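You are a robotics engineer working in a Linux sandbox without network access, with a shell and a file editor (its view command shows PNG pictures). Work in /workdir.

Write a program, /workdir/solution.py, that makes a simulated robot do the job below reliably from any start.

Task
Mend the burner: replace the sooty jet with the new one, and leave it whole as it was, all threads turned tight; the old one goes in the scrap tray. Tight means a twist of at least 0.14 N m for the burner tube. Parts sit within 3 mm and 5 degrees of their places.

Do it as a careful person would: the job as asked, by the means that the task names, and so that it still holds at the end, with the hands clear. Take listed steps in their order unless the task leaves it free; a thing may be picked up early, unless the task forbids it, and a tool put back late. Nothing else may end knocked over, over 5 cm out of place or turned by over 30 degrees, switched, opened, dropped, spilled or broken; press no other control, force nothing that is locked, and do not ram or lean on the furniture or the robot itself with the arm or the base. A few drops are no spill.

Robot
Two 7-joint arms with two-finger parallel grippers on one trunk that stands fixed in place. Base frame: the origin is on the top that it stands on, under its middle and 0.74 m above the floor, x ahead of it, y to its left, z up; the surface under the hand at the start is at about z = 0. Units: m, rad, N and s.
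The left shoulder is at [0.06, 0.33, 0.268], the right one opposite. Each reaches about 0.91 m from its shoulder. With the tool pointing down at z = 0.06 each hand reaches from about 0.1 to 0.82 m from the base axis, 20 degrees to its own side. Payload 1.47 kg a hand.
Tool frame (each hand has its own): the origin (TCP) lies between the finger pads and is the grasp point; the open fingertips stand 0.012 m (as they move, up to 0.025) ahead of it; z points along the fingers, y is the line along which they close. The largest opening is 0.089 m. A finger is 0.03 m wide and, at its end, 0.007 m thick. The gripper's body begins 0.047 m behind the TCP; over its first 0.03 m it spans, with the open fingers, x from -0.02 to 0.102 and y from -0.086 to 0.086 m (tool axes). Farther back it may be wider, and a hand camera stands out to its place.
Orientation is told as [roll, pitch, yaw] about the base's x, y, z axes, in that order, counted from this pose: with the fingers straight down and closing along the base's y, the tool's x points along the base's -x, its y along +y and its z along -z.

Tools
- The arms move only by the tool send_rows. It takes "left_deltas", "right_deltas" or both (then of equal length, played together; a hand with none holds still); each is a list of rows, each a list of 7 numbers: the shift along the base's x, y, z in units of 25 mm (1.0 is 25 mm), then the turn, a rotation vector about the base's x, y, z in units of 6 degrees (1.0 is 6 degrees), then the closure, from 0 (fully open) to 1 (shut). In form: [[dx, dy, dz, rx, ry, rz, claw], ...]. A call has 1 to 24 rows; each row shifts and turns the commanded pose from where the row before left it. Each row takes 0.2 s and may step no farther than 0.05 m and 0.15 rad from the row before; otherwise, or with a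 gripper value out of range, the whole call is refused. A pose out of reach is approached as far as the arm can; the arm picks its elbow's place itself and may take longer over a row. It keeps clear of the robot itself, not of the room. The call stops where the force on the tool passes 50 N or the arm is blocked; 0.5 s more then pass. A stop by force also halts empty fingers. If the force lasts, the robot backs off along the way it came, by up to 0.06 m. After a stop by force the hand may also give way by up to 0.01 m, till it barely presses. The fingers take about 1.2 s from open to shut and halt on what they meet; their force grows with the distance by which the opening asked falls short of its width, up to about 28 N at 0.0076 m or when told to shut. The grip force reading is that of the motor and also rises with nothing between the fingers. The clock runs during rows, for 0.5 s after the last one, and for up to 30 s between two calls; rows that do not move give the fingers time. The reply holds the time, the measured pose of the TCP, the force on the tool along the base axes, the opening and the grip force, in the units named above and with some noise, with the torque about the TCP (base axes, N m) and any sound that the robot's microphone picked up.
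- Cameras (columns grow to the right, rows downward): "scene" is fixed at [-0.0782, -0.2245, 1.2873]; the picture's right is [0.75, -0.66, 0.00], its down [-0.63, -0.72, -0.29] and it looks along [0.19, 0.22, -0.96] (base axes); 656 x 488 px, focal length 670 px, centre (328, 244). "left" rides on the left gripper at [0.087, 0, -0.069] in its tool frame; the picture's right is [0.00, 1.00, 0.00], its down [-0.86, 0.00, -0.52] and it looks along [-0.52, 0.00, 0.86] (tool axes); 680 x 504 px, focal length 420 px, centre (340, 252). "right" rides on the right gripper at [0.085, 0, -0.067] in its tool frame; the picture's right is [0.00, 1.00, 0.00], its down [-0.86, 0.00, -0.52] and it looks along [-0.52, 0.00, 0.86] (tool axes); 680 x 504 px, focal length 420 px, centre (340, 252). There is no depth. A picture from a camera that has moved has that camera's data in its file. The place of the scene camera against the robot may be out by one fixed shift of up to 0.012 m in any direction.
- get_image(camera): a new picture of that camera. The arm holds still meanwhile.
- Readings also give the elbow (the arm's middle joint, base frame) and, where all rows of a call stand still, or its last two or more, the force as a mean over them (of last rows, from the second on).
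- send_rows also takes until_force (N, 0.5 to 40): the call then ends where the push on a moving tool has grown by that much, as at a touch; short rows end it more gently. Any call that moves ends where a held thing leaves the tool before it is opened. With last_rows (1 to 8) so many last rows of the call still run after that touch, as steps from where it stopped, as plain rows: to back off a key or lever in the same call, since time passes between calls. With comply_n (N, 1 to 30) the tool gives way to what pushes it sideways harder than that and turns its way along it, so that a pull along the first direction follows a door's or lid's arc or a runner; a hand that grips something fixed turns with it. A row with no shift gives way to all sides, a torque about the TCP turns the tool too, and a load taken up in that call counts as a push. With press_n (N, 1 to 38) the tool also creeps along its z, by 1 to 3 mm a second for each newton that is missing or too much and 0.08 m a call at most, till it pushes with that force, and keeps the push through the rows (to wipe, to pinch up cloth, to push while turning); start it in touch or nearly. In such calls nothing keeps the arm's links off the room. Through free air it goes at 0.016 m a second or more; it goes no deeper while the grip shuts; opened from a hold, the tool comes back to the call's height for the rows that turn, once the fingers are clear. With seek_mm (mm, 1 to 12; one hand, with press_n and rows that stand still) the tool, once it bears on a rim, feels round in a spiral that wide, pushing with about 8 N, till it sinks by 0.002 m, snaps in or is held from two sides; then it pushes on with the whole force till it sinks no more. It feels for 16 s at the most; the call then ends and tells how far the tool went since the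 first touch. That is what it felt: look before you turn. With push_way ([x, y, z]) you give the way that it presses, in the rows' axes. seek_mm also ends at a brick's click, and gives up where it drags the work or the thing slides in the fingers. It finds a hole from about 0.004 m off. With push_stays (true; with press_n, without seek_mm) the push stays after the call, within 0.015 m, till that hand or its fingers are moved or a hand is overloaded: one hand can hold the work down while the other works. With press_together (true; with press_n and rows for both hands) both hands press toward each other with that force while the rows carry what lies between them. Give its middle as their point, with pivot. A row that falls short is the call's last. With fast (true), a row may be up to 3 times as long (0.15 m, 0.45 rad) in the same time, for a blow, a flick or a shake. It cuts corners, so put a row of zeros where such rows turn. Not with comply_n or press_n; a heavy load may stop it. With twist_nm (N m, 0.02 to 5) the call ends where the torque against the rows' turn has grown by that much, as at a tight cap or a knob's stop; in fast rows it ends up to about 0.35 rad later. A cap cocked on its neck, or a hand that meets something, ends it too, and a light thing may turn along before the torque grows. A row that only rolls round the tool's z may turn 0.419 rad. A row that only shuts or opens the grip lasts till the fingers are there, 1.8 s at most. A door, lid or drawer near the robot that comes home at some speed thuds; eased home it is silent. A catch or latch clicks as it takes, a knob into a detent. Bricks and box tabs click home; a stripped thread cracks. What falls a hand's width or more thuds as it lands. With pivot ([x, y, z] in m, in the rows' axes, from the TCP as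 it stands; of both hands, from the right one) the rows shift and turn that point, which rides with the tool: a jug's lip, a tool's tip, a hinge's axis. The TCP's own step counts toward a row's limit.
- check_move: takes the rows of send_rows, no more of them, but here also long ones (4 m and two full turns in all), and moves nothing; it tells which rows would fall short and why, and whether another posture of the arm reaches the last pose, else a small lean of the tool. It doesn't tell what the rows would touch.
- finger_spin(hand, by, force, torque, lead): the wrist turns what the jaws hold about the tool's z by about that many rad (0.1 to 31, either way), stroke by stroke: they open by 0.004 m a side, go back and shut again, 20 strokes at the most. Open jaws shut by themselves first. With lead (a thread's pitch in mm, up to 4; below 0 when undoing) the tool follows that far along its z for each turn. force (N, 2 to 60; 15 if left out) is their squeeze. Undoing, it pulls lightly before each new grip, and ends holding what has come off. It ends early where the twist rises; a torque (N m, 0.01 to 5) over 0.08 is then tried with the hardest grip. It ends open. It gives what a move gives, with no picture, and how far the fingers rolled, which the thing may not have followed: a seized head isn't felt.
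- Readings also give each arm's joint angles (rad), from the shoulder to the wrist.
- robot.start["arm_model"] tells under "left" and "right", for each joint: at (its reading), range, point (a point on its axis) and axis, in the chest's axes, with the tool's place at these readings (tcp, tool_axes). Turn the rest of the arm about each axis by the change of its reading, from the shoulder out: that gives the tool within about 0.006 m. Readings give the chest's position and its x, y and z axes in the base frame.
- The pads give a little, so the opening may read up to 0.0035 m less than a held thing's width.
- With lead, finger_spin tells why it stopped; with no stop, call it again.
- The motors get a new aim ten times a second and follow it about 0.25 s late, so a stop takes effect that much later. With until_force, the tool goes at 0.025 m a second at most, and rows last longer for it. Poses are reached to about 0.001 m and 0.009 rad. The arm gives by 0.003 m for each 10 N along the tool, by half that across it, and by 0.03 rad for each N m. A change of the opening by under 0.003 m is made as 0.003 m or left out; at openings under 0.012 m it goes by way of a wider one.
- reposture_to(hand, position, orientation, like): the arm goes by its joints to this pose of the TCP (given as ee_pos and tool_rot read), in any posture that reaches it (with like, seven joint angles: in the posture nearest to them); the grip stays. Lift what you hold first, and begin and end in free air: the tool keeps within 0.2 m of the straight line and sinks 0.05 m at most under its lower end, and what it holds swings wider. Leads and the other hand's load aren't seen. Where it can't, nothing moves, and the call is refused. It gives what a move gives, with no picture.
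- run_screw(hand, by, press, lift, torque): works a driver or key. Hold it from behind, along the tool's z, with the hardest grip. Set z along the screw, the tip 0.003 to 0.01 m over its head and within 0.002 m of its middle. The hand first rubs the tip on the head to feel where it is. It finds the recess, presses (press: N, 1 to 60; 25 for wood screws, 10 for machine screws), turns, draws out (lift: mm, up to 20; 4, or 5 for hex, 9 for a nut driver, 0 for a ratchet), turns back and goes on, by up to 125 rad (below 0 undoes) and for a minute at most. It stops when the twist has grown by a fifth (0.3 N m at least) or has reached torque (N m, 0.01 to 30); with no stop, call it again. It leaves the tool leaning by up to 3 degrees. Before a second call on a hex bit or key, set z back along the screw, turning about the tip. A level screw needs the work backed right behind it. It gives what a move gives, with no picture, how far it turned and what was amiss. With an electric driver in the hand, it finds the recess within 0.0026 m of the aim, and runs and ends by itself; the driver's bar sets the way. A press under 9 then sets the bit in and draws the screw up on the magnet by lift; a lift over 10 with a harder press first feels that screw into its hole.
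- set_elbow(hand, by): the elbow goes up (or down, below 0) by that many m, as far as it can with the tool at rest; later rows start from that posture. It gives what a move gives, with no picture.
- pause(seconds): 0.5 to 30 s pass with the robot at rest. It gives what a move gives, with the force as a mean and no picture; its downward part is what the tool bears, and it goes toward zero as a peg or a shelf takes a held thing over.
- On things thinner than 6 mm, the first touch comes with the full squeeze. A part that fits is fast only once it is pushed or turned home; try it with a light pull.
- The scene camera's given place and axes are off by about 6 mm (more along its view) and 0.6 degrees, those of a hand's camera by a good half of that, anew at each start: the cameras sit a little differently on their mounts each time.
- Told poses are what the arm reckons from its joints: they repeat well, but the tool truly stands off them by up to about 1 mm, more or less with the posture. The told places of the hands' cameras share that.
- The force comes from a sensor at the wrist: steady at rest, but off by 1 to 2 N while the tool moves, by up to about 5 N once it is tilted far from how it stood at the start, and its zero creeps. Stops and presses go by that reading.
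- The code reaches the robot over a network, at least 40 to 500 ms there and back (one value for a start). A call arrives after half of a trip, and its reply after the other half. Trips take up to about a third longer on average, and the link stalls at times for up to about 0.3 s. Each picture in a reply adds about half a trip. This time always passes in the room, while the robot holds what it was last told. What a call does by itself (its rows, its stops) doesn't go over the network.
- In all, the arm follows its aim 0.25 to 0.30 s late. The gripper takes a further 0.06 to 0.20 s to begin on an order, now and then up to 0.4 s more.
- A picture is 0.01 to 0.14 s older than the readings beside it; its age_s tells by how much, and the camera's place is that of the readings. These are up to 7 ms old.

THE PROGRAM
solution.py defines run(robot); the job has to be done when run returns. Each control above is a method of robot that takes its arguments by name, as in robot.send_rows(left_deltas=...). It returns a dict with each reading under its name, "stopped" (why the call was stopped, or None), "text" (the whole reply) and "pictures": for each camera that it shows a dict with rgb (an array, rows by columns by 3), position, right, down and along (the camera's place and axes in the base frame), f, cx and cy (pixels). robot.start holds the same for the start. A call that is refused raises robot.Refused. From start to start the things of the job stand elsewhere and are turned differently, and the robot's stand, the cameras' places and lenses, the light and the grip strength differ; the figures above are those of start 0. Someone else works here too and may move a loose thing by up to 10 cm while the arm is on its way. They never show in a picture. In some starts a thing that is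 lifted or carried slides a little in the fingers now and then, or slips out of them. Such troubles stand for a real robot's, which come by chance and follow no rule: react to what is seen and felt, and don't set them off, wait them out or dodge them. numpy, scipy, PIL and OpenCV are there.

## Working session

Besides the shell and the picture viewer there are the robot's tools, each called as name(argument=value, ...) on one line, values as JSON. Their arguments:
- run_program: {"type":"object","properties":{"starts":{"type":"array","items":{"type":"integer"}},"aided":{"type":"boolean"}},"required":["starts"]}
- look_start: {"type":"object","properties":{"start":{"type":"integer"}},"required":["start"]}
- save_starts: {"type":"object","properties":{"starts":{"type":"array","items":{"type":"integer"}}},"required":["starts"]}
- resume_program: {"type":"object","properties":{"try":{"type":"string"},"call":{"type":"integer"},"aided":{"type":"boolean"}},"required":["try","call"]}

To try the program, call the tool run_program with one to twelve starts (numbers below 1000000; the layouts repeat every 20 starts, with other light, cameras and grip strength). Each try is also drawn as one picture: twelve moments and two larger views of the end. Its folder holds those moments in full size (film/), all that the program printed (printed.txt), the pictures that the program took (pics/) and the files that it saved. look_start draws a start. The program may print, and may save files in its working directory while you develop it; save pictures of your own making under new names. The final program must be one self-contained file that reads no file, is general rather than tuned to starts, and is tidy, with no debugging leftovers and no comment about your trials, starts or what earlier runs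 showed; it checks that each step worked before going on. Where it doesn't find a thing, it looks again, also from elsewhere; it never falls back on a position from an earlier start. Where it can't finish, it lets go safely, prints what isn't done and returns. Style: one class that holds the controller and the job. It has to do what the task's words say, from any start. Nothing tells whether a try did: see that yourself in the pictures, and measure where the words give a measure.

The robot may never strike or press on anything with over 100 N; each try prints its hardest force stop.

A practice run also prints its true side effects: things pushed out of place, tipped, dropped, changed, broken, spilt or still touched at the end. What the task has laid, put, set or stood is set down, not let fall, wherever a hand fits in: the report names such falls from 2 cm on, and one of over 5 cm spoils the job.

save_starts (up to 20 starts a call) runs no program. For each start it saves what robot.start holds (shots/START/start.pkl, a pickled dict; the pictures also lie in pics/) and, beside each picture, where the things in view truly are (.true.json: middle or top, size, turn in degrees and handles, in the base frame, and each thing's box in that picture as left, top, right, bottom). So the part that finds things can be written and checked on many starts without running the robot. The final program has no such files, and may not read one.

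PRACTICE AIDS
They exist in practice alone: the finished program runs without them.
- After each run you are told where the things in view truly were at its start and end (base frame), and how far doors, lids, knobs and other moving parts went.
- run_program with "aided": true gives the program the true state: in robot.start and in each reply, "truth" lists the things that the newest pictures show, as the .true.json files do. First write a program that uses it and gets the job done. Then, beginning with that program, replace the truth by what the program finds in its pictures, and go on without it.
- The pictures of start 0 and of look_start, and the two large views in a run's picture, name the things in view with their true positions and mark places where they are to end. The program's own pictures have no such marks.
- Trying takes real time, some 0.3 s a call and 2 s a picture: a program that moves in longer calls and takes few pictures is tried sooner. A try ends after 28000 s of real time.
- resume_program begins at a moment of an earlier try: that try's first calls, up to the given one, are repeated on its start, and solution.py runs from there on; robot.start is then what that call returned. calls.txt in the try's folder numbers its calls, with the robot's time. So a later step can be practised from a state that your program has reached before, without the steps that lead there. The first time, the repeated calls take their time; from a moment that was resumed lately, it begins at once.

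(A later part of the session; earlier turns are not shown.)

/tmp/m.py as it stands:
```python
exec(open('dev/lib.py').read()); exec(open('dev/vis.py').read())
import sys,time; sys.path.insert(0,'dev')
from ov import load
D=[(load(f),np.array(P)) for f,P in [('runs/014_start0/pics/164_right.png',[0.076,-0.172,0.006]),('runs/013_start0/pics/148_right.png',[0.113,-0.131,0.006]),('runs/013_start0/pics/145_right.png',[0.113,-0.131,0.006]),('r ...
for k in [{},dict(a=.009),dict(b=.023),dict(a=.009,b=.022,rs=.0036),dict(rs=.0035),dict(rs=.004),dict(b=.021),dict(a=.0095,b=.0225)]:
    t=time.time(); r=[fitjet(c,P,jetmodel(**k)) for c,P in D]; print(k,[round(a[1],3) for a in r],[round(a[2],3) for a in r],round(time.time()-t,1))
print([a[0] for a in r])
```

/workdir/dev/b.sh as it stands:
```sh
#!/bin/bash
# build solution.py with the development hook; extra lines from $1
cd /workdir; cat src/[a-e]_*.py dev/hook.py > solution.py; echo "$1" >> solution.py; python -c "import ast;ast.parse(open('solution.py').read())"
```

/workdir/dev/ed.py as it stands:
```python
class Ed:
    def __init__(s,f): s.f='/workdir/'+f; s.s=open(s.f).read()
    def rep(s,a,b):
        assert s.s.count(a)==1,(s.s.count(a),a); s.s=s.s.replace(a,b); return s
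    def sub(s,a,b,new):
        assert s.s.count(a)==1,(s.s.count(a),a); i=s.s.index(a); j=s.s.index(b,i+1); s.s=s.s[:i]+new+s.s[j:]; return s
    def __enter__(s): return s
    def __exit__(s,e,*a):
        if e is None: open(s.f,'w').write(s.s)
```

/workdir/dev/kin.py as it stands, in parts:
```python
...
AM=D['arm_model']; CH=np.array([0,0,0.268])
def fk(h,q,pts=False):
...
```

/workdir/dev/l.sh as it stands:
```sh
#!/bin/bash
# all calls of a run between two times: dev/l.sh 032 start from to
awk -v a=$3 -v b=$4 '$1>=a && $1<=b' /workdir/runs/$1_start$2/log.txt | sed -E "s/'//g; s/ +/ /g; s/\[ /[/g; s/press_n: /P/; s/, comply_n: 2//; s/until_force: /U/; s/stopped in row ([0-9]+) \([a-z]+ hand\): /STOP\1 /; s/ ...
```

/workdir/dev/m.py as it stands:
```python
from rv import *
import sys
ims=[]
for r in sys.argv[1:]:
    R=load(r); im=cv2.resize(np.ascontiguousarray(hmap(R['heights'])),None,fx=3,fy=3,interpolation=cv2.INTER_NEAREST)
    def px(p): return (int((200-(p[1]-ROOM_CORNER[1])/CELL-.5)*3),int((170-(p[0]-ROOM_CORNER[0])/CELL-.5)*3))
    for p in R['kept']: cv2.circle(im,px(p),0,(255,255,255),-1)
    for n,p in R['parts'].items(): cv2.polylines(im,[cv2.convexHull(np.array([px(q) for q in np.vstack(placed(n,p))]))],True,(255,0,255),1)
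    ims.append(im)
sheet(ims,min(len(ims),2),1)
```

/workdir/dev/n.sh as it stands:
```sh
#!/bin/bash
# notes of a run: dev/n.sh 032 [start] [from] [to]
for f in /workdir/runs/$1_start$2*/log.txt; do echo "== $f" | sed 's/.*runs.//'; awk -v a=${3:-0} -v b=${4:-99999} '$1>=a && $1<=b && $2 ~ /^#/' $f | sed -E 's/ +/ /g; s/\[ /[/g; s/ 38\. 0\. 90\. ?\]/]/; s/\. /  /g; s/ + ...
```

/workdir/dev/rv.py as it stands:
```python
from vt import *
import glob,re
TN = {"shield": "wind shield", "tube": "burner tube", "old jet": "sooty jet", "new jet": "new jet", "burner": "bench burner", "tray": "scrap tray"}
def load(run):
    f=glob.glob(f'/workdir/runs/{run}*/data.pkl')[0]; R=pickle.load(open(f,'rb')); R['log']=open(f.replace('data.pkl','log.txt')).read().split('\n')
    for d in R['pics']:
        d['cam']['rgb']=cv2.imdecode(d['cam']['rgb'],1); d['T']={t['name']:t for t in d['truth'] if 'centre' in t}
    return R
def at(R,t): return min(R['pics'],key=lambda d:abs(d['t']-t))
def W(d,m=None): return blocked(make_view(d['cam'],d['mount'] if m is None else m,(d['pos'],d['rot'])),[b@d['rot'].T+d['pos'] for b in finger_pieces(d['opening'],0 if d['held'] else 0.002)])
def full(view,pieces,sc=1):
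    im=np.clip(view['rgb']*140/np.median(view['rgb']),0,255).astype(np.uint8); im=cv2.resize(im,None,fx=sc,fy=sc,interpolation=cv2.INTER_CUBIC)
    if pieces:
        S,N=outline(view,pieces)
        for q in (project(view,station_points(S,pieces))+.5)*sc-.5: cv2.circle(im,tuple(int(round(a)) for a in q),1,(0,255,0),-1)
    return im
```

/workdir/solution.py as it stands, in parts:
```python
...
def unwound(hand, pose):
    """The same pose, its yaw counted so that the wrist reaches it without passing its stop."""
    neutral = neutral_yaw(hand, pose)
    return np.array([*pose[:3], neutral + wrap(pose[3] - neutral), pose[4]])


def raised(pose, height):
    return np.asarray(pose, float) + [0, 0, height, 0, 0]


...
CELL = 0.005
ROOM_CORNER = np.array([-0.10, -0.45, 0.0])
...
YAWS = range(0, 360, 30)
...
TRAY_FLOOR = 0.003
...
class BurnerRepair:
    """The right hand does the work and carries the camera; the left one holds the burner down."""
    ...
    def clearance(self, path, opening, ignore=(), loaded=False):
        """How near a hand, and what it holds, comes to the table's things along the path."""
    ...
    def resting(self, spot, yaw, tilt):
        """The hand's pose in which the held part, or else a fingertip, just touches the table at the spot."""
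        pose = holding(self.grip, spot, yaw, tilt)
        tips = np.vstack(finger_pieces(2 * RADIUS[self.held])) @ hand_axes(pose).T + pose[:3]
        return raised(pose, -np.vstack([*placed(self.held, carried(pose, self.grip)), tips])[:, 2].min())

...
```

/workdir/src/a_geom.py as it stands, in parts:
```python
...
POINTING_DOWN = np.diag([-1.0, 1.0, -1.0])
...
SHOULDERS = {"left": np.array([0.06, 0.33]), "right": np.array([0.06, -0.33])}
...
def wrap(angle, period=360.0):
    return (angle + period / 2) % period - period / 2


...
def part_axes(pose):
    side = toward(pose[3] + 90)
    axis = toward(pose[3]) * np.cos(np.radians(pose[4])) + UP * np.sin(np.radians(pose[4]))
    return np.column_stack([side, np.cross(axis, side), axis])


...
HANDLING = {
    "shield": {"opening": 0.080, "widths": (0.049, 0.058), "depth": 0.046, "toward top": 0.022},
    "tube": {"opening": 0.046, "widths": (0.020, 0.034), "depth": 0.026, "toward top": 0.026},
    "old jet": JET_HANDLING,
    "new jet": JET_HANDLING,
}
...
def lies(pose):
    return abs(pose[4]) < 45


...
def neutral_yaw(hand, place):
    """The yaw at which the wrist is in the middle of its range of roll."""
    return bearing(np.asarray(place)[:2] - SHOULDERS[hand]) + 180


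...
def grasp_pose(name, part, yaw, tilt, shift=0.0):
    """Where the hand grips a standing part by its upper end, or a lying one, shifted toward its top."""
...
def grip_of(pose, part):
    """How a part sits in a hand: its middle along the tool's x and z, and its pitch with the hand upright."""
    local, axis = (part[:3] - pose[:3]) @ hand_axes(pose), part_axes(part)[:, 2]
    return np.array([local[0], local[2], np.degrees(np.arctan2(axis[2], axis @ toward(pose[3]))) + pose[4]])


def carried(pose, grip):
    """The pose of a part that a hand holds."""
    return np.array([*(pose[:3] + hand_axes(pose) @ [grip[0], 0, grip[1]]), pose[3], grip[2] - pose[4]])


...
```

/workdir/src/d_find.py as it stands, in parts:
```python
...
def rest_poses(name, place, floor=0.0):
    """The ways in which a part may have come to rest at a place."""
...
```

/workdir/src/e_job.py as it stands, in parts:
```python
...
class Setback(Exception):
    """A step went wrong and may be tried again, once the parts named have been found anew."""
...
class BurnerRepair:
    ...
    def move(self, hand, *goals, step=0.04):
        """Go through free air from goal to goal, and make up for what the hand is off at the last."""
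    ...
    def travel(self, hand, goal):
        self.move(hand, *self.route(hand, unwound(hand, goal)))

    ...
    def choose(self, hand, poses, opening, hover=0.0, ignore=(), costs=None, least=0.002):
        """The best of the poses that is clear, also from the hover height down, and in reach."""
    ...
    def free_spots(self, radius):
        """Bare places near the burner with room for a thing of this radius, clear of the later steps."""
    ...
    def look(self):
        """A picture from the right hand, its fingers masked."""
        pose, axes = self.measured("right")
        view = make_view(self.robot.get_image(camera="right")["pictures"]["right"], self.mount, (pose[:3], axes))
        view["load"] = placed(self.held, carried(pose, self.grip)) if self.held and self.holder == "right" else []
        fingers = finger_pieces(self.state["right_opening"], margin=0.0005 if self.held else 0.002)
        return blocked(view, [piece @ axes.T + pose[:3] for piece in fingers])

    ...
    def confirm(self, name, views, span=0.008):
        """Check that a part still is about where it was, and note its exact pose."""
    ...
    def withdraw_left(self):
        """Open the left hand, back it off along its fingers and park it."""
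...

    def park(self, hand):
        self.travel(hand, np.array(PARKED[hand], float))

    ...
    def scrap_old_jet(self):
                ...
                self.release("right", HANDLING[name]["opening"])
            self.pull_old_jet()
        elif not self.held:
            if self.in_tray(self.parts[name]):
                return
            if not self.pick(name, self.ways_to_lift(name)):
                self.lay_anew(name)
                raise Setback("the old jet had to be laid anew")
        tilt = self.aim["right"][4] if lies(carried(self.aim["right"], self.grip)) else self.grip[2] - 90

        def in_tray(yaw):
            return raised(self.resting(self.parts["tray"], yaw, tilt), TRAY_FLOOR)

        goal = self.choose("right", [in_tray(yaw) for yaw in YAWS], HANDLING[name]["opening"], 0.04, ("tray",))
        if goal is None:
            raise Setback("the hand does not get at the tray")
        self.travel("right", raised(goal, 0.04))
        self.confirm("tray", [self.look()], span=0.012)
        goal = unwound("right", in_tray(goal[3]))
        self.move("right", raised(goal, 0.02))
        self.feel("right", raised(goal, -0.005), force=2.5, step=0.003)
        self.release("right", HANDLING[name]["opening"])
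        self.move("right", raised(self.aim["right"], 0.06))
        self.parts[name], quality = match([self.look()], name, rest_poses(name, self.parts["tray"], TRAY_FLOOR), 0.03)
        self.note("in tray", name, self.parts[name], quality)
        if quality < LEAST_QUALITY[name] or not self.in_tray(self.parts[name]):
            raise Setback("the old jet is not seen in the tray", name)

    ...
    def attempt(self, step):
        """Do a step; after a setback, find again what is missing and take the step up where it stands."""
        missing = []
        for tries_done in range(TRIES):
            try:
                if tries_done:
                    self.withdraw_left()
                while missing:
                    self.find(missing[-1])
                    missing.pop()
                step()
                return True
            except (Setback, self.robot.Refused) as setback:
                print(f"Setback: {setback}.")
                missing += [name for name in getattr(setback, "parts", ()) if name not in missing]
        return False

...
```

```bash
cd /workdir; sed -i 's/    return abs(pose\[4\]) < 45/    return abs(wrap(pose[4], 180)) < 45/' src/a_geom.py; grep -n "45" src/e_job.py src/d_find.py | grep -v "0\.045\|0\.45"; dev/b.sh "RESUME=('033_start116','scrap_old_jet')"
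```

```text
src/e_job.py:467:            if pitch > 45 and self.pick(name, [(yaw, 0) for yaw in YAWS]):
src/e_job.py:469:            if abs(pitch) < 45 and self.pick(name, [(heading, 45), (heading, 55)]):
src/e_job.py:485:        ways = self.ways_to_lift(name) if pitch > -45 else [(yaw, -30) for yaw in YAWS]
src/e_job.py:491:        tilt = self.aim[hand][4] if pitch > -45 else 55
src/e_job.py:497:                grasp = unwound("right", grasp_pose(name, part, part[3], 45 if pitch < 45 else 0))
src/e_job.py:628:        inserting = [holding([-0.009, 0.022], seated("new jet", burner), yaw, -45) for yaw in (95, 115, 135)]
src/e_job.py:630:                 (grasp_pose("new jet", jet, jet[3], 45), 0.028), (np.array([*tray[:2], 0.04, 90, 0]), 0.028),
src/d_find.py:79:        return [raised(seat, 0.005)] + [seat + [*(0.00045 * lean * toward(side) + 0.004 * UP), side, -lean]
```

resume_program(try="033_start116", call=96, aided=true)

```text
start 116: the program ran to its end; ended at 239 s after 145 calls; force stops 0; side effects: none; picture: runs/034_start116/film.png
truly, at the start (base frame, m): wind shield middle [0.335, 0.145, 0.109], turned -90.0 degrees; new jet middle [0.221, -0.048, 0.006], turned -104.0 degrees; burner tube middle [0.335, 0.145, 0.104], turned -90.0 degrees; scrap tray top [0.265, 0.305, 0.004], turned -90.0 degrees; bench burner middle [0.335, 0.145, 0.038], turned -90.0 degrees; small gas can middle [0.315, -0.135, 0.07], turned -90.0 degrees; burner leaflet middle [0.616, 0.111, 0.133], turned -90.0 degrees; scrap tray middle [0.265, 0.305, 0.009], turned -90.0 degrees
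truly, at the end (base frame, m): wind shield middle [0.245, 0.091, 0.051], turned -65.0 degrees; new jet middle [0.221, -0.048, 0.006], turned -104.0 degrees; burner tube middle [0.185, 0.091, 0.04], turned 149.0 degrees; sooty jet middle [0.29, 0.237, 0.006], turned -123.0 degrees; scrap tray top [0.265, 0.305, 0.004], turned -90.0 degrees; bench burner middle [0.336, 0.145, 0.038], turned -90.0 degrees; scrap tray middle [0.265, 0.305, 0.009], turned -90.0 degrees; burner leaflet middle [0.616, 0.111, 0.133], turned -90.0 degrees; small gas can middle [0.315, -0.135, 0.07], turned -90.0 degrees
Setback: the old jet slipped out of the fingers.
Setback: the hand does not get at the tray.
Setback: the hand does not get at the tray.
Setback: the hand does not get at the tray.
Setback: the hand does not get at the tray.
Setback: the hand does not get at the tray.
Setback: the hand does not get at the tray.
Setback: the hand does not get at the tray.
Setback: the hand does not get at the tray.
Setback: the hand does not get at the tray.
Setback: the hand does not get at the tray.
Setback: the hand does not get at the tray.
Not done: put the sooty jet in the scrap tray; fit the new jet; screw the burner tube on tight; put the wind shield back.
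t 238.9
```

```bash
cd /workdir; W=200 dev/l.sh 034 116 225 232.5 | grep -v " pic"| head -12; cat > dev/off.py <<'E'
import sys,pickle; sys.path.insert(0,'/workdir')
import solution; from solution import *
def job(run,step):
    j=BurnerRepair.__new__(BurnerRepair); d=pickle.load(open(f'/workdir/runs/{run}/state_{step}.pkl','rb')); j.__dict__.update(d); j.room=j.room.astype(float); j.note=lambda *a,**k:None; return j
E
cd dev; cat > t1.py <<'E'
from off import *
j=job('034_start116','scrap_old_jet'); j.fitted=[]; j.held='old jet'; j.holder='right'; j.grip=np.array([0,0.02,180.])
for yaw in YAWS:
    p=unwound('right',raised(j.resting(j.parts['tray'],yaw,0),TRAY_FLOOR)); print(p*[1e3,1e3,1e3,1,1], j.clearance([p],0.028,('tray',))*1000)
c=np.round((j.parts['tray'][:3]-ROOM_CORNER)/CELL).astype(int); print((j.heights[c[0]-14:c[0]+15:2,c[1]-14:c[1]+15:2]*1000).astype(int))
E
python t1.py
```

```text
 225.9 r n1 p=[295.4 231.5 29.6] r=[0.3 30. 130.6] F=[-0.3, 0.1, -0.1] Tz=0.01 op=13.6 q7=127 
 225.9 check: right hand would fall short: row 2, 3, 4 (row 2: the arm would meet the other arm; short by 0.011 m and 0.192 rad; no clear posture reaches the last p
 225.9 check: right hand would fall short: row 2, 3, 4, 5 (row 2: the arm would meet the other arm; short by 0.005 m and 0.122 rad; another posture of the arm reach
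 225.9 check: right hand would fall short: row 2, 3, 4, 5, 6 (row 2: the arm would meet the other arm; short by 0.002 m and 0.052 rad; another posture of the arm re
 225.9 check: right hand would fall short: row 3, 4, 5, 6, 7 (row 3: the arm would meet the other arm; short by 0.019 m and 0.628 rad; another posture of the arm re
 225.9 check: right hand would fall short: row 2, 3, 4, 5, 6, 7 (row 2: the arm would meet the other arm; short by 0.003 m and 0.105 rad; another posture of the arm
 225.9 check: right hand would fall short: row 5, 6 (row 5: the arm would meet the other arm; short by 0.04 m and 0.0 rad; no clear posture reaches the last pose fr
 225.9 check: right hand would fall short: row 2, 3, 4, 5, 6, 7, 8 (row 2: the arm would meet the other arm; short by 0.001 m and 0.052 rad; another posture of the 
 225.9 check: right hand would fall short: row 3, 4, 5, 6, 7, 8, 9 (row 3: the arm would meet the other arm; short by 0.011 m and 0.646 rad; no clear posture reache
 225.9 #! the hand does not get at the tray
 225.9 check: right hand would fall short: row 2, 3, 4 (row 2: the arm would meet the other arm; short by 0.011 m and 0.192 rad; no clear posture reaches the last p
 225.9 check: right hand would fall short: row 2, 3, 4, 5 (row 2: the arm would meet the other arm; short by 0.005 m and 0.122 rad; another posture of the arm reach
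[265.9 305.9  29.  360.    0. ] 27.496337890625
[265.9 305.9  29.  390.    0. ] 22.5067138671875
[265.9 305.9  29.  420.    0. ] 53.903299052623936
[265.9 305.9  29.   90.    0. ] 23.86688764582435
[265.9 305.9  29.  120.    0. ] 30.028282589626386
[265.9 305.9  29.  150.    0. ] 32.345116074450544
[265.9 305.9  29.  180.    0. ] 53.903299052623936
[265.9 305.9  29.  210.    0. ] 53.90329905262394
[265.9 305.9  29.  240.    0. ] 53.90329905262392
[265.9 305.9  29.  270.    0. ] 53.903299052623936
[265.9 305.9  29.  300.    0. ] 51.57470703125
[265.9 305.9  29.  330.    0. ] 22.9949951171875
[[0 0 0 0 0 0 0 0 0 0 0 0 0 0 0]
 [0 0 0 0 0 0 0 0 0 0 0 0 0 0 0]
 [0 0 0 0 0 0 0 0 0 0 0 0 0 0 0]
 [0 0 0 0 0 0 0 0 0 0 0 0 0 0 0]
 [0 0 0 0 0 0 0 0 0 0 0 0 0 0 0]
 [0 0 0 0 0 0 0 0 0 0 0 0 0 0 0]
 [0 0 0 0 0 0 0 0 0 0 0 0 0 0 0]
 [0 0 0 0 0 0 0 0 0 0 0 0 0 0 0]
 [0 0 0 0 0 0 0 0 0 0 0 0 0 0 0]
 [0 0 0 0 0 0 0 0 0 0 0 0 0 0 0]
 [0 0 0 0 0 0 0 0 0 0 0 0 0 0 0]
 [0 0 0 0 0 0 0 0 0 0 0 0 0 0 0]
 [0 0 0 0 0 0 0 0 0 0 0 0 0 0 0]
 [0 0 0 0 0 0 0 0 0 0 0 0 0 0 0]
 [0 0 0 0 0 0 0 0 0 0 0 0 0 0 0]]
```

```bash
cd /workdir; python - <<'E'
import sys; sys.path.insert(0,'dev')
from ed import Ed
with Ed('src/e_job.py') as e:
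    e.sub('        tilt = self.aim["right"][4] if lies(carried','        self.move("right", raised(goal, 0.02))','''
        def in_tray(yaw):
            return raised(self.resting(self.parts["tray"], yaw, 0), TRAY_FLOOR)

        goal = self.choose("right", [in_tray(yaw) for yaw in YAWS], HANDLING[name]["opening"], 0.04, ("tray",))
        if goal is None:
            raise Setback("the hand does not get at the tray")
        self.travel("right", raised(goal, 0.04))
        self.confirm("tray", [self.look()], span=0.012)
        goal = unwound("right", in_tray(goal[3]))
''')
    e.rep('''                if tries_done:
                    self.withdraw_left()
''','''                if tries_done:
                    self.withdraw_left()
                if tries_done and not missing and self.held not in self.fitted and self.parts:
                    self.regroup()
''')
    e.rep('''    def park(self, hand):''','''    def regroup(self):
        """Bring the right hand to an easy pose beside the burner, from which other ways are open."""
        place = self.parts["burner"][:3] + [-0.03, -0.1, 0.24]
        self.travel("right", np.array([*place, neutral_yaw("right", place), 0]))

    def park(self, hand):''')
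E
dev/b.sh "RESUME=('033_start116','scrap_old_jet')"
```

```text
(no output)
```

resume_program(try="033_start116", call=96, aided=true)

```text
start 116: the program ran to its end; ended at 236 s after 58 calls; force stops 0; side effects: none; picture: runs/035_start116/film.png
truly, at the start (base frame, m): wind shield middle [0.335, 0.145, 0.109], turned -90.0 degrees; new jet middle [0.221, -0.048, 0.006], turned -104.0 degrees; burner tube middle [0.335, 0.145, 0.104], turned -90.0 degrees; scrap tray top [0.265, 0.305, 0.004], turned -90.0 degrees; bench burner middle [0.335, 0.145, 0.038], turned -90.0 degrees; small gas can middle [0.315, -0.135, 0.07], turned -90.0 degrees; burner leaflet middle [0.616, 0.111, 0.133], turned -90.0 degrees; scrap tray middle [0.265, 0.305, 0.009], turned -90.0 degrees
truly, at the end (base frame, m): wind shield middle [0.241, 0.094, 0.051], turned -65.0 degrees; new jet middle [0.277, 0.065, 0.006], turned 145.0 degrees; burner tube middle [0.185, 0.091, 0.04], turned 149.0 degrees; sooty jet middle [0.267, 0.311, 0.019], turned -91.0 degrees; scrap tray top [0.265, 0.306, 0.004], turned -90.0 degrees; bench burner middle [0.335, 0.145, 0.038], turned -90.0 degrees; small gas can middle [0.315, -0.135, 0.07], turned -90.0 degrees; burner leaflet middle [0.616, 0.111, 0.133], turned -90.0 degrees; scrap tray middle [0.265, 0.306, 0.009], turned -90.0 degrees
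Setback: there is no room to set the new jet down.
Setback: the new jet cannot be brought over the burner.
Setback: the new jet cannot be brought over the burner.
Setback: the new jet cannot be brought over the burner.
Setback: the new jet cannot be brought over the burner.
Setback: the new jet cannot be brought over the burner.
Setback: the new jet cannot be brought over the burner.
Setback: the new jet cannot be brought over the burner.
Setback: the new jet cannot be brought over the burner.
Setback: the new jet cannot be brought over the burner.
Setback: the new jet cannot be brought over the burner.
Setback: the new jet cannot be brought over the burner.
Not done: fit the new jet; screw the burner tube on tight; put the wind shield back.
t 235.7
```

```bash
cd /workdir; dev/n.sh 035 116 180 | uniq -f1 | head -14;  W=200 dev/l.sh 035 116 190 222 | grep -v " pic"| cut -c1-190 | uniq -w 60 | head -40
```

```text
035_start116/log.txt
 184.9 # confirm tray [265.4 313.1 9 0.4 90 ] q=0.56 err [0.4 8.1 0 ] y-90 t0
 191.4 # in tray old jet [267.6 312.8 18 0 90 ] q=0.38 err [0.6 1.8 -1 ] y-91 t0
 191.4 ## fit_new_jet call 128
 200.4 # confirm new jet [221.4 -48.5 6 150.9 0 ] q=0.58 err [0.4 -0.5 0 ] y-104 t90
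 204.4 #! there is no room to set the new jet down
 209.3 #! the new jet cannot be brought over the burner
 190.6 r n2 p=[264.9 312.9 102.3] r=[0.2 0.1 119.9] F=[-0.5, 0.0, -0.6] Tz=0.01 op=28.1 q7=139 
 191.4 r n1 p=[266. 313.5 105.3] r=[0.1 0.1 119.9] F=[-0.2, 0.0, -0.1] Tz=0.0 op=28.1 q7=139 
 191.4 # in tray old jet [267.6 312.8 18. 0. 90. ] q=0.38 err [0.6 1.8 -1. ] y-91 t0
 191.4 ## fit_new_jet call 128
 197.4 r n24 p=[229.2 26.4 145.5] r=[0. 0.2 -73.2] F=[0.0, 0.0, 0.1] Tz=0.0 op=28.1 q7=-50 
 199.6 r n8 p=[219.5 -48.3 65.4] r=[0. 0.1 -29.8] F=[0.0, 0.1, 0.1] Tz=0.0 op=28.1 q7=-98 
 200.4 r n1 p=[220.3 -48.2 64.3] r=[0.1 0. -29.9] F=[-0.5, 0.1, -0.1] Tz=0.0 op=28.1 q7=-98 
 200.4 # confirm new jet [221.4 -48.5 6. 150.9 0. ] q=0.58 err [0.4 -0.5 0. ] y-104 t90
 201.4 r n1 p=[221.9 -48.3 49.9] r=[0.1 0.1 -29.4] F=[-0.2, 0.2, 0.0] Tz=0.0 op=28.1 q7=-96 
 203.0 r n5 {U3.0} p=[222. -48.6 26.5] r=[0.1 0.1 -29.4] F=[0.0, -0.2, 0.0] Tz=0.0 op=28.1 q7=-92 
 204.4 r n1 p=[222. -48.6 26.5] r=[0.1 0.1 -29.4] F=[-0.4, -0.1, 0.2] Tz=0.0 op=13.6 q7=-92 
 204.4 #! there is no room to set the new jet down
 209.3 r n20 p=[306. 44.9 278.4] r=[0.1 0.1 -123.2] F=[-0.3, 0.0, -0.4] Tz=0.0 op=13.6 q7=-5 
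 209.3 #! the new jet cannot be brought over the burner
 210.1 r n1 p=[306.3 45.3 278.6] r=[0.1 0.2 -123.1] F=[-0.4, -0.2, -0.4] Tz=0.0 op=13.6 q7=-6 
 210.1 #! the new jet cannot be brought over the burner
 210.9 r n1 p=[306.4 45.3 278.6] r=[0.1 0.2 -123.1] F=[-0.4, 0.2, -0.2] Tz=0.0 op=13.6 q7=-6 
 210.9 #! the new jet cannot be brought over the burner
 211.8 r n1 p=[306.3 45.3 278.6] r=[0.1 0.2 -123.1] F=[-0.4, 0.0, -0.4] Tz=0.0 op=13.6 q7=-6 
 211.8 #! the new jet cannot be brought over the burner
 212.7 r n1 p=[306.4 45.3 278.6] r=[0.1 0.2 -123.1] F=[-0.4, -0.1, -0.3] Tz=-0.01 op=13.6 q7=-6 
 212.7 #! the new jet cannot be brought over the burner
 213.5 r n1 p=[306.3 45.3 278.6] r=[0.1 0.2 -123.1] F=[-0.6, -0.1, -0.3] Tz=-0.01 op=13.6 q7=-6 
 213.5 #! the new jet cannot be brought over the burner
 214.4 r n1 p=[306.4 45.3 278.6] r=[0.1 0.1 -123.1] F=[-0.3, -0.1, -0.3] Tz=-0.01 op=13.6 q7=-6 
 214.4 #! the new jet cannot be brought over the burner
 215.2 r n1 p=[306.3 45.3 278.6] r=[0.1 0.2 -123.1] F=[-0.5, 0.0, -0.2] Tz=0.0 op=13.6 q7=-6 
 215.2 #! the new jet cannot be brought over the burner
 216.0 r n1 p=[306.4 45.3 278.6] r=[0.1 0.2 -123.1] F=[-0.3, 0.1, -0.2] Tz=-0.01 op=13.6 q7=-6 
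 216.0 #! the new jet cannot be brought over the burner
 216.9 r n1 p=[306.3 45.3 278.6] r=[0.1 0.2 -123.1] F=[-0.5, -0.1, -0.4] Tz=-0.01 op=13.6 q7=-6 
 216.9 #! the new jet cannot be brought over the burner
 217.7 r n1 p=[306.4 45.3 278.6] r=[0.1 0.2 -123.1] F=[-0.4, 0.0, -0.3] Tz=0.0 op=13.6 q7=-6 
 217.7 #! the new jet cannot be brought over the burner
```

```bash
cd /workdir/dev; cat kin.py | head -40; cat > t1.py <<'E'
from off import *
j=job('035_start116','fit_new_jet'); name='new jet'; jet=j.parts[name]
for t in (45,55):
    g=grasp_pose(name,jet,jet[3],t); print(g, j.clearance([g],0.028,(name,)), unwound('right',g)[3]-neutral_yaw('right',g))
j.held=name; j.holder='right'; j.grip=grip_of(grasp_pose(name,jet,jet[3]+180,0),jet); print(j.grip)
for spot in j.free_spots(0.04):
    o=[]
    for yaw in YAWS:
        part = carried(j.resting(spot, yaw, 0), j.grip)
        part = min(rest_poses(name, part), key=lambda pose: -part_axes(pose)[:, 2] @ part_axes(part)[:, 2])
        grasp = unwound("right", grasp_pose(name, part, part[3], 45))
        o.append(f"{j.clearance([grasp],0.028)*1000:.0f}")
    print(spot*1000,' '.join(o))
E
python t1.py; python m.py 035_start116
```

```text
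import numpy as np,pickle
from scipy.spatial.transform import Rotation as Rot
from scipy.optimize import least_squares
np.set_printoptions(suppress=True,precision=3,linewidth=200)
D=pickle.load(open('/workdir/shots/0/start.pkl','rb'))
AM=D['arm_model']; CH=np.array([0,0,0.268])
def fk(h,q,pts=False):
    m=AM[h]; R=np.eye(3); t=np.zeros(3); P=[]
    for i in range(7):
        p=np.array(m['point'][i]); a=np.array(m['axis'][i]); a=a/np.linalg.norm(a)
        P.append(R@p+t+CH)
        Ri=Rot.from_rotvec(a*(q[i]-m['at'][i])).as_matrix()
        t=t+R@(p-Ri@p); R=R@Ri
    out=(R@np.array(m['tcp'])+t+CH, R@np.array(m['tool_axes']).T)
    return out+(np.array(P),) if pts else out
def frame(az,elev,cam_up):
    # hand comes from azimuth az, elev degrees above the horizontal
    a,e=np.radians([az,elev]); u=np.array([np.cos(a),np.sin(a),0]); Z=np.array([0,0,1.])
    z=-(u*np.cos(e)+Z*np.sin(e)); x=(-u*np.sin(e)+Z*np.cos(e))*(1 if cam_up else -1)
    return np.column_stack([x,np.cross(z,x),z])
def ik(h,p,R,q0):
    lo,hi=np.array(AM[h]['range']).T
    def f(q):
        a,b=fk(h,q); return np.r_[(a-p)*10,Rot.from_matrix(b@R.T).as_rotvec(),0.01*(q[2]),0.003*(q-q0)]
    r=least_squares(f,np.clip(q0,lo+1e-3,hi-1e-3),bounds=(lo,hi)); return r.x,np.linalg.norm(r.fun[:6])
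if __name__=='__main__':
    for B in ([0.235,0.045],[0.235,0.145],[0.335,0.045],[0.335,0.145]):
        print('B',B)
        for h,az,el,up,z,q0 in [('left',90,42,0,.082,[.3,-.3,0,2.2,.5,1.5,2.2]),('left',105,42,0,.082,[.3,-.3,0,2.2,.5,1.5,2.2]),('left',170,42,0,.082,[1.2,-.3,0,2.2,-.5,1.5,-2.2]),
            ('right',-125,0,1,.1,[1,0,0,2.6,0,2.2,0]),('right',-125,25,1,.1,[1,0,0,2.6,0,2.2,0]),('right',-90,0,1,.1,[1,0,0,2.6,0,2.2,0]),('left',95,0,1,.1,[0,0,0,2.6,0,2.2,0]),('left',95,25,1,.1,[0,0,0,2.6,0,2.2,0])]:
            q,e=ik(h,np.r_[B,z],frame(az,el,up),np.array(q0,float)); P=fk(h,q,True)[2]
            print('  ',h,az,el,up,'q',q,'err %.3f'%e,'wrist',P[5],'elbow',P[3])
[  0.2  -0.    0.  150.1  45. ] -0.048492431640625 -91.99252423123266
[  0.2  -0.    0.  150.1  55. ] -0.05340576171875 -92.83914012011667
[  0.   0. 180.]
[440. -75.   0.] -12 -16 -27 -13 -93 -108 -126 -138 -103 -24 26 16
[395. -90.   0.] -13 -12 -19 -19 -58 -96 -97 -112 -58 19 12 -5
[ 425. -120.    0.] -10 -26 -26 -18 -85 -124 -93 -123 -88 -3 12 -16
[ 455. -150.    0.] -18 -27 -27 -39 -119 -151 -122 -122 -109 -27 20 -7
[ 455. -225.    0.] -40 -38 -39 -56 -129 -166 -155 -97 -90 -27 -18 -33
[170. 165.   0.] -34 -53 -43 -22 -19 -18 -22 4 30 -12 -9 -7
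[125. 135.   0.] -53 -72 -56 -33 -11 -15 -16 -3 10 3 3 -23
[ 185. -150.    0.] -86 -65 -18 -13 -18 -23 -12 -7 12 7 -43 -58
[ 80. 150.   0.] -53 -68 -72 -42 -1 2 -1 21 -3 -7 -3 -23
[ 455. -405.    0.] -27 -22 -5 -63 -137 -176 -177 -162 -114 -28 -28 -28
```

View /workdir/dev/a.png

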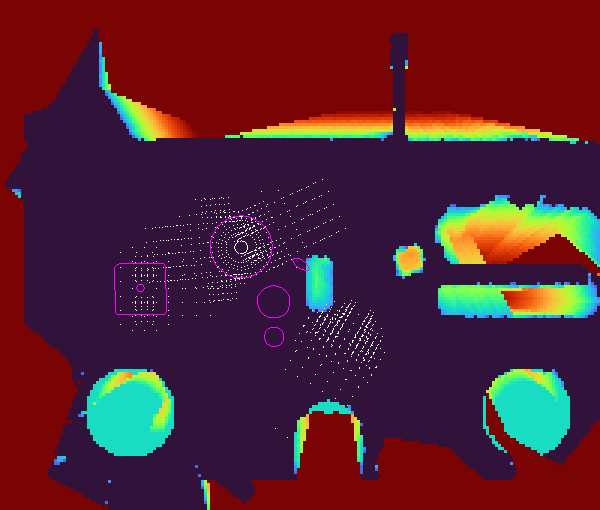

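```bash
cd /workdir/dev; cat > t1.py <<'E'
from kin import *
import re,glob
import sys; sys.path.insert(0,'/workdir'); from solution import POINTING_DOWN, SHOULDERS, wrap
for h in ('left','right'):
    q=np.array(AM[h]['at'],float); q[6]=0; p,R,P=fk(h,q,True); print(h,'joint points in tool frame at q7=0\n',((P-p)@R)[3:]*1000, np.linalg.norm(P[3]-P[1]),np.linalg.norm(P[5]-P[3]),P[1], np.degrees(AM[h]['range']).round(0).tolist())
    q[6]=.5; p,R,P=fk(h,q,True); print(((P-p)@R)[5]*1000)
def pred(h,p,R):
    S=np.r_[SHOULDERS[h],0.268]; A=p-0.247*R[:,2]; Wc=A
    for _ in range(3):
        d=np.linalg.norm(Wc-S); e=(Wc-S)/d; a=np.clip((0.298**2-0.351**2+d*d)/(2*d),-.298,.298); up=np.array([0,0,1.])-e*e[2]; up/=np.linalg.norm(up)
        E=S+a*e+np.sqrt(0.298**2-a*a)*up; u=(E-Wc); par=u@R[:,2]; u=u-par*R[:,2]; n=np.linalg.norm(u); Wc=A+0.076*u/n
    return np.degrees(np.arctan2(u@R[:,1],u@R[:,0])),n/0.351
out=[]
for f in glob.glob('/workdir/runs/03[1-5]*/log.txt'):
    for l in open(f):
        m=re.search(r' ([lr]) n\d+.*p=\[(.*?)\] r=\[(.*?)\].*q7=(-?\d+)',l)
        if m:
            h={'l':'left','r':'right'}[m[1]]; p=np.array(m[2].split(),float)/1000; r=np.array(m[3].split(),float); R=Rot.from_euler('xyz',r,degrees=True).as_matrix()@POINTING_DOWN
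            a,n=pred(h,p,R); out.append((h=='left',r[1],a,float(m[4]),n))
o=np.array(out)
for left in (0,1):
  for sg in (1,-1):
    for lo,hi in ((0,5),(5,35),(35,90)):
        s=(o[:,0]==left)&(np.abs(o[:,1])>=lo)&(np.abs(o[:,1])<hi)
        if s.sum():
            z=np.exp(1j*np.radians(o[s,2]-sg*o[s,3])); m=np.angle(z.mean(),deg=True); d=wrap(np.angle(z,deg=True)-m)
            if abs(z.mean())>.7: print(left,sg,lo,s.sum(),m.round(),np.percentile(d,[0,5,50,95,100]).round(),o[s,4].min().round(2))
E
python t1.py
```

```text
left joint points in tool frame at q7=0
 [[-425.7   16.4 -218.5]
 [ -76.1   -0.1 -246.8]
 [ -76.1   -0.1 -246.8]
 [  -0.1   -0.1 -149.8]] 0.2976483327687222 0.35108416369867784 [0.1 0.3 0.3] [[-175.0, 175.0], [-116.0, 118.0], [-175.0, 175.0], [-3.0, 181.0], [-175.0, 175.0], [-95.0, 178.0], [-175.0, 175.0]]
[ -66.8  -36.5 -246.8]
right joint points in tool frame at q7=0
 [[-424.8    1.2 -287.6]
 [ -76.1    0.  -246.8]
 [ -76.1    0.  -246.8]
 [   0.     0.  -149.8]] 0.2977503316538876 0.351144542887968 [ 0.1 -0.3  0.3] [[-175.0, 175.0], [-116.0, 118.0], [-175.0, 175.0], [-3.0, 181.0], [-175.0, 175.0], [-95.0, 178.0], [-175.0, 175.0]]
[ -66.8   36.5 -246.8]
0 -1 0 261 -179.0 [-20. -13.  -1.  13.  50.] 0.57
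0 -1 5 471 179.0 [-49. -31.   1.  35.  57.] 0.21
1 1 0 16 166.0 [-13.  -8.  -4.  24.  24.] 0.98
1 1 35 47 -169.0 [-7. -7.  1.  4.  5.] 0.5
1 -1 0 16 -171.0 [-57. -57.  10.  15.  23.] 0.98
1 -1 35 47 -76.0 [-17. -17.  -2.  27.  38.] 0.5
```

```bash
cd /workdir; wc -l src/*; cat src/a_geom.py
```

```text
  216 src/a_geom.py
  150 src/b_vis.py
   81 src/c_room.py
  149 src/d_find.py
  918 src/e_job.py
 1514 total
"""Mend the bench burner: take off wind shield and tube, swap the jet, and put it together again.

Lengths are in metres and angles in degrees. The pose of a part is [x, y, z, heading, pitch]: its
middle, and the direction from its foot to its top (pitch 90 stands, 0 lies, -90 is upside down).
The pose of a hand is [x, y, z, yaw, tilt]: with a positive tilt it leans toward its yaw and
carries its camera on top.
"""
import contextlib
import functools
import itertools

import cv2
import numpy as np
from scipy import ndimage
from scipy.optimize import least_squares
from scipy.spatial import cKDTree
from scipy.spatial.transform import Rotation

UP = np.array([0.0, 0.0, 1.0])
POINTING_DOWN = np.diag([-1.0, 1.0, -1.0])
FULL_OPENING = 0.0888
CAMERA = np.array([0.086, 0.0, -0.069])
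SHOULDERS = {"left": np.array([0.06, 0.33]), "right": np.array([0.06, -0.33])}


# ---------------------------------------------------------------------------------------------
# Geometry

def wrap(angle, period=360.0):
    return (angle + period / 2) % period - period / 2


def toward(angle):
    return np.array([np.cos(np.radians(angle)), np.sin(np.radians(angle)), 0.0])


def bearing(vector):
    return np.degrees(np.arctan2(vector[1], vector[0]))


def apart(a, b):
    """Distance between two places as seen from above."""
    return np.hypot(a[0] - b[0], a[1] - b[1])


def hand_axes(pose):
    return Rotation.from_euler("yz", [pose[4], pose[3]], degrees=True).as_matrix() @ POINTING_DOWN


def part_axes(pose):
    side = toward(pose[3] + 90)
    axis = toward(pose[3]) * np.cos(np.radians(pose[4])) + UP * np.sin(np.radians(pose[4]))
    return np.column_stack([side, np.cross(axis, side), axis])


def turned(*profile, sides=36):
    """Corners of a convex body with the given (radius, height) profile in millimetres."""
    angles = np.linspace(0, 2 * np.pi, sides, endpoint=False)
    return np.vstack([np.column_stack([r * np.cos(angles), r * np.sin(angles), np.full(sides, z)])
                      for r, z in profile]) / 1000


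def rounded_square(half, corner, *heights):
    centres = itertools.product((corner - half, half - corner), (corner - half, half - corner), heights)
    return np.vstack([turned((corner, 0), sides=16) + np.array(centre) / 1000 for centre in centres])


JET = [turned((2.6, -15), (3.6, -13.5), (3.6, -5)), turned((6.9, -5), (6.9, 6.5), sides=6),
       turned((5.5, 6.5), (2, 15))]

# Every part as convex pieces about its middle.
SHAPES = {
    "burner": [turned((49, -38), (51.7, -36.3), (51.7, -26.7)), turned((38.1, -20.5), (38.1, 16.7), (33, 20)),
               turned((25.2, 25), (25.2, 25.2)), turned((10.7, 27), (10.7, 38))],
    "shield": [turned((27, -51), (27, 47)), turned((26.2, 47)), turned((26.2, -51))],
    "tube": [turned((15.9, -40), (15.9, -22)), turned((12.2, -22), (12.2, 26)), turned((14.6, 26), (14.6, 40))],
    "old jet": JET,
    "new jet": JET,
    "tray": [rounded_square(42.5, 7, -9, 9)],
}
RADIUS = {name: max(np.hypot(*piece[:, :2].T).max() for piece in pieces) for name, pieces in SHAPES.items()}
HALF_LENGTH = {name: -np.vstack(pieces)[:, 2].min() for name, pieces in SHAPES.items()}

# Height of each part's middle over the table when it sits in the burner.
SEAT = {"shield": 0.109, "tube": 0.104, "old jet": 0.081, "new jet": 0.081}
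PARTS_BENEATH = {"shield": 2, "tube": 1, "old jet": 0, "new jet": 0}
THREAD_PITCH = 0.0015

# For each part: the opening that clears it, the widths it may read in the fingers, how far the
# fingertips reach down a standing part, and how far off its middle a slanted hand takes a lying one.
JET_HANDLING = {"opening": 0.028, "widths": (0.009, 0.0155), "depth": 0.016, "toward top": 0.002}
HANDLING = {
    "shield": {"opening": 0.080, "widths": (0.049, 0.058), "depth": 0.046, "toward top": 0.022},
    "tube": {"opening": 0.046, "widths": (0.020, 0.034), "depth": 0.026, "toward top": 0.026},
    "old jet": JET_HANDLING,
    "new jet": JET_HANDLING,
}


def placed(name, pose):
    axes = part_axes(pose)
    return [piece @ axes.T + pose[:3] for piece in SHAPES[name]]


def lies(pose):
    return abs(wrap(pose[4], 180)) < 45


def standing(name, place, heading=0.0):
    return np.array([place[0], place[1], HALF_LENGTH[name], heading, 90.0])


def seated(name, burner):
    return np.array([burner[0], burner[1], SEAT[name], 0.0, 90.0])


def box(x0, x1, y0, y1, z0, z1, spacing=np.inf):
    """Points that fill a box; only its corners if no spacing is given."""
    lines = [np.linspace(a, b, max(2, int(abs(b - a) / spacing) + 2)) for a, b in ((x0, x1), (y0, y1), (z0, z1))]
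    return np.array(list(itertools.product(*lines)))


def fingertip_reach(opening):
    """How far the fingertips stand ahead of the TCP; they swing on links 55 mm long."""
    return np.sqrt(0.055 ** 2 - (opening / 2 - 0.0089) ** 2) - 0.030


def finger_pieces(opening, margin=0.0, spacing=np.inf):
    """The two fingers as boxes in the tool frame."""
    tip, inner, wide = fingertip_reach(opening), opening / 2 - margin, 0.015 + margin
    steps = ((0.007, tip - 0.015, tip + margin), (0.016, tip - 0.038, tip - 0.015), (0.040, -0.06, tip - 0.038))
    return [box(-wide, wide, side * inner, side * (opening / 2 + thick + margin), back, front, spacing)
            for side in (1, -1) for thick, back, front in steps]


@functools.lru_cache
def hand_points(opening):
    """Points that fill fingers, gripper, camera and wrist, in the tool frame."""
    knuckle = 0.062 + 0.27 * opening
    return np.vstack(finger_pieces(opening, spacing=0.012) + [
        box(-0.02, 0.02, -knuckle, knuckle, -0.09, -0.047, 0.025),
        box(-0.04, 0.04, -0.06, 0.06, -0.19, -0.065, 0.03),
        box(0.04, 0.11, -0.045, 0.045, -0.10, -0.045, 0.025),
        turned((55, -200), (100, -215), (120, -250), (100, -290), sides=24)])


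def neutral_yaw(hand, place):
    """The yaw at which the wrist is in the middle of its range of roll."""
    return bearing(np.asarray(place)[:2] - SHOULDERS[hand]) + 180


def unwound(hand, pose):
    """The same pose, its yaw counted so that the wrist reaches it without passing its stop."""
    neutral = neutral_yaw(hand, pose)
    return np.array([*pose[:3], neutral + wrap(pose[3] - neutral), pose[4]])


def raised(pose, height):
    return np.asarray(pose, float) + [0, 0, height, 0, 0]


def interpolate(corners, step, turn):
    """Poses from the first corner (left out) to the last, at most this step and turn apart."""
    path = []
    for a, b in itertools.pairwise(corners):
        count = int(np.ceil(max(np.linalg.norm((b - a)[:3]) / step, np.linalg.norm((b - a)[3:]) / turn)))
        path += [a + (b - a) * (k + 1) / count for k in range(count)]
    return path or [corners[-1]]


def grasp_pose(name, part, yaw, tilt, shift=0.0):
    """Where the hand grips a standing part by its upper end, or a lying one, shifted toward its top."""
    axes, tip = hand_axes([0, 0, 0, yaw, tilt]), fingertip_reach(2 * RADIUS[name])
    if not lies(part):
        upward = part_axes(part)[:, 2] * np.sign(part[4])
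        place = part[:3] + upward * (HALF_LENGTH[name] - HANDLING[name]["depth"]) - axes[:, 2] * tip
    else:
        slant = np.clip(tilt / 30, -1, 1)
        lowest = (part[:3] + toward(part[3]) * (shift + HANDLING[name]["toward top"] * abs(slant))
                  - UP * min(RADIUS[name] - 0.002, 0.016))
        place = lowest - axes @ [-0.015 * slant, 0, tip]
    return np.array([*place, yaw, tilt])


def grip_of(pose, part):
    """How a part sits in a hand: its middle along the tool's x and z, and its pitch with the hand upright."""
    local, axis = (part[:3] - pose[:3]) @ hand_axes(pose), part_axes(part)[:, 2]
    return np.array([local[0], local[2], np.degrees(np.arctan2(axis[2], axis @ toward(pose[3]))) + pose[4]])


def carried(pose, grip):
    """The pose of a part that a hand holds."""
    return np.array([*(pose[:3] + hand_axes(pose) @ [grip[0], 0, grip[1]]), pose[3], grip[2] - pose[4]])


def holding(grip, middle, yaw, tilt):
    """The pose of a hand that holds its part's middle at the given point."""
    return np.array([*(middle[:3] - hand_axes([0, 0, 0, yaw, tilt]) @ [grip[0], 0, grip[1]]), yaw, tilt])


def aiming(point, distance, yaw, tilt):
    """The pose of a hand whose camera sees the point a little above the middle of its picture."""
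    sight = np.array([-0.62, 0, 0.785])
    return np.array([*(point[:3] - hand_axes([0, 0, 0, yaw, tilt]) @ (CAMERA + distance * sight)), yaw, tilt])


def distance_to_part(points, name, pose):
    """How near the points come to a part, its pieces taken as cylinders."""
    local = (points - pose[:3]) @ part_axes(pose)
    radial, least = np.hypot(local[:, 0], local[:, 1]), np.inf
    for piece in SHAPES[name]:
        beside = radial - np.hypot(piece[:, 0], piece[:, 1]).max()
        beyond = np.maximum(local[:, 2] - piece[:, 2].max(), piece[:, 2].min() - local[:, 2])
        least = min(least, np.where((beside > 0) & (beyond > 0), np.hypot(beside, beyond),
                                    np.maximum(beside, beyond)).min())
    return least
```

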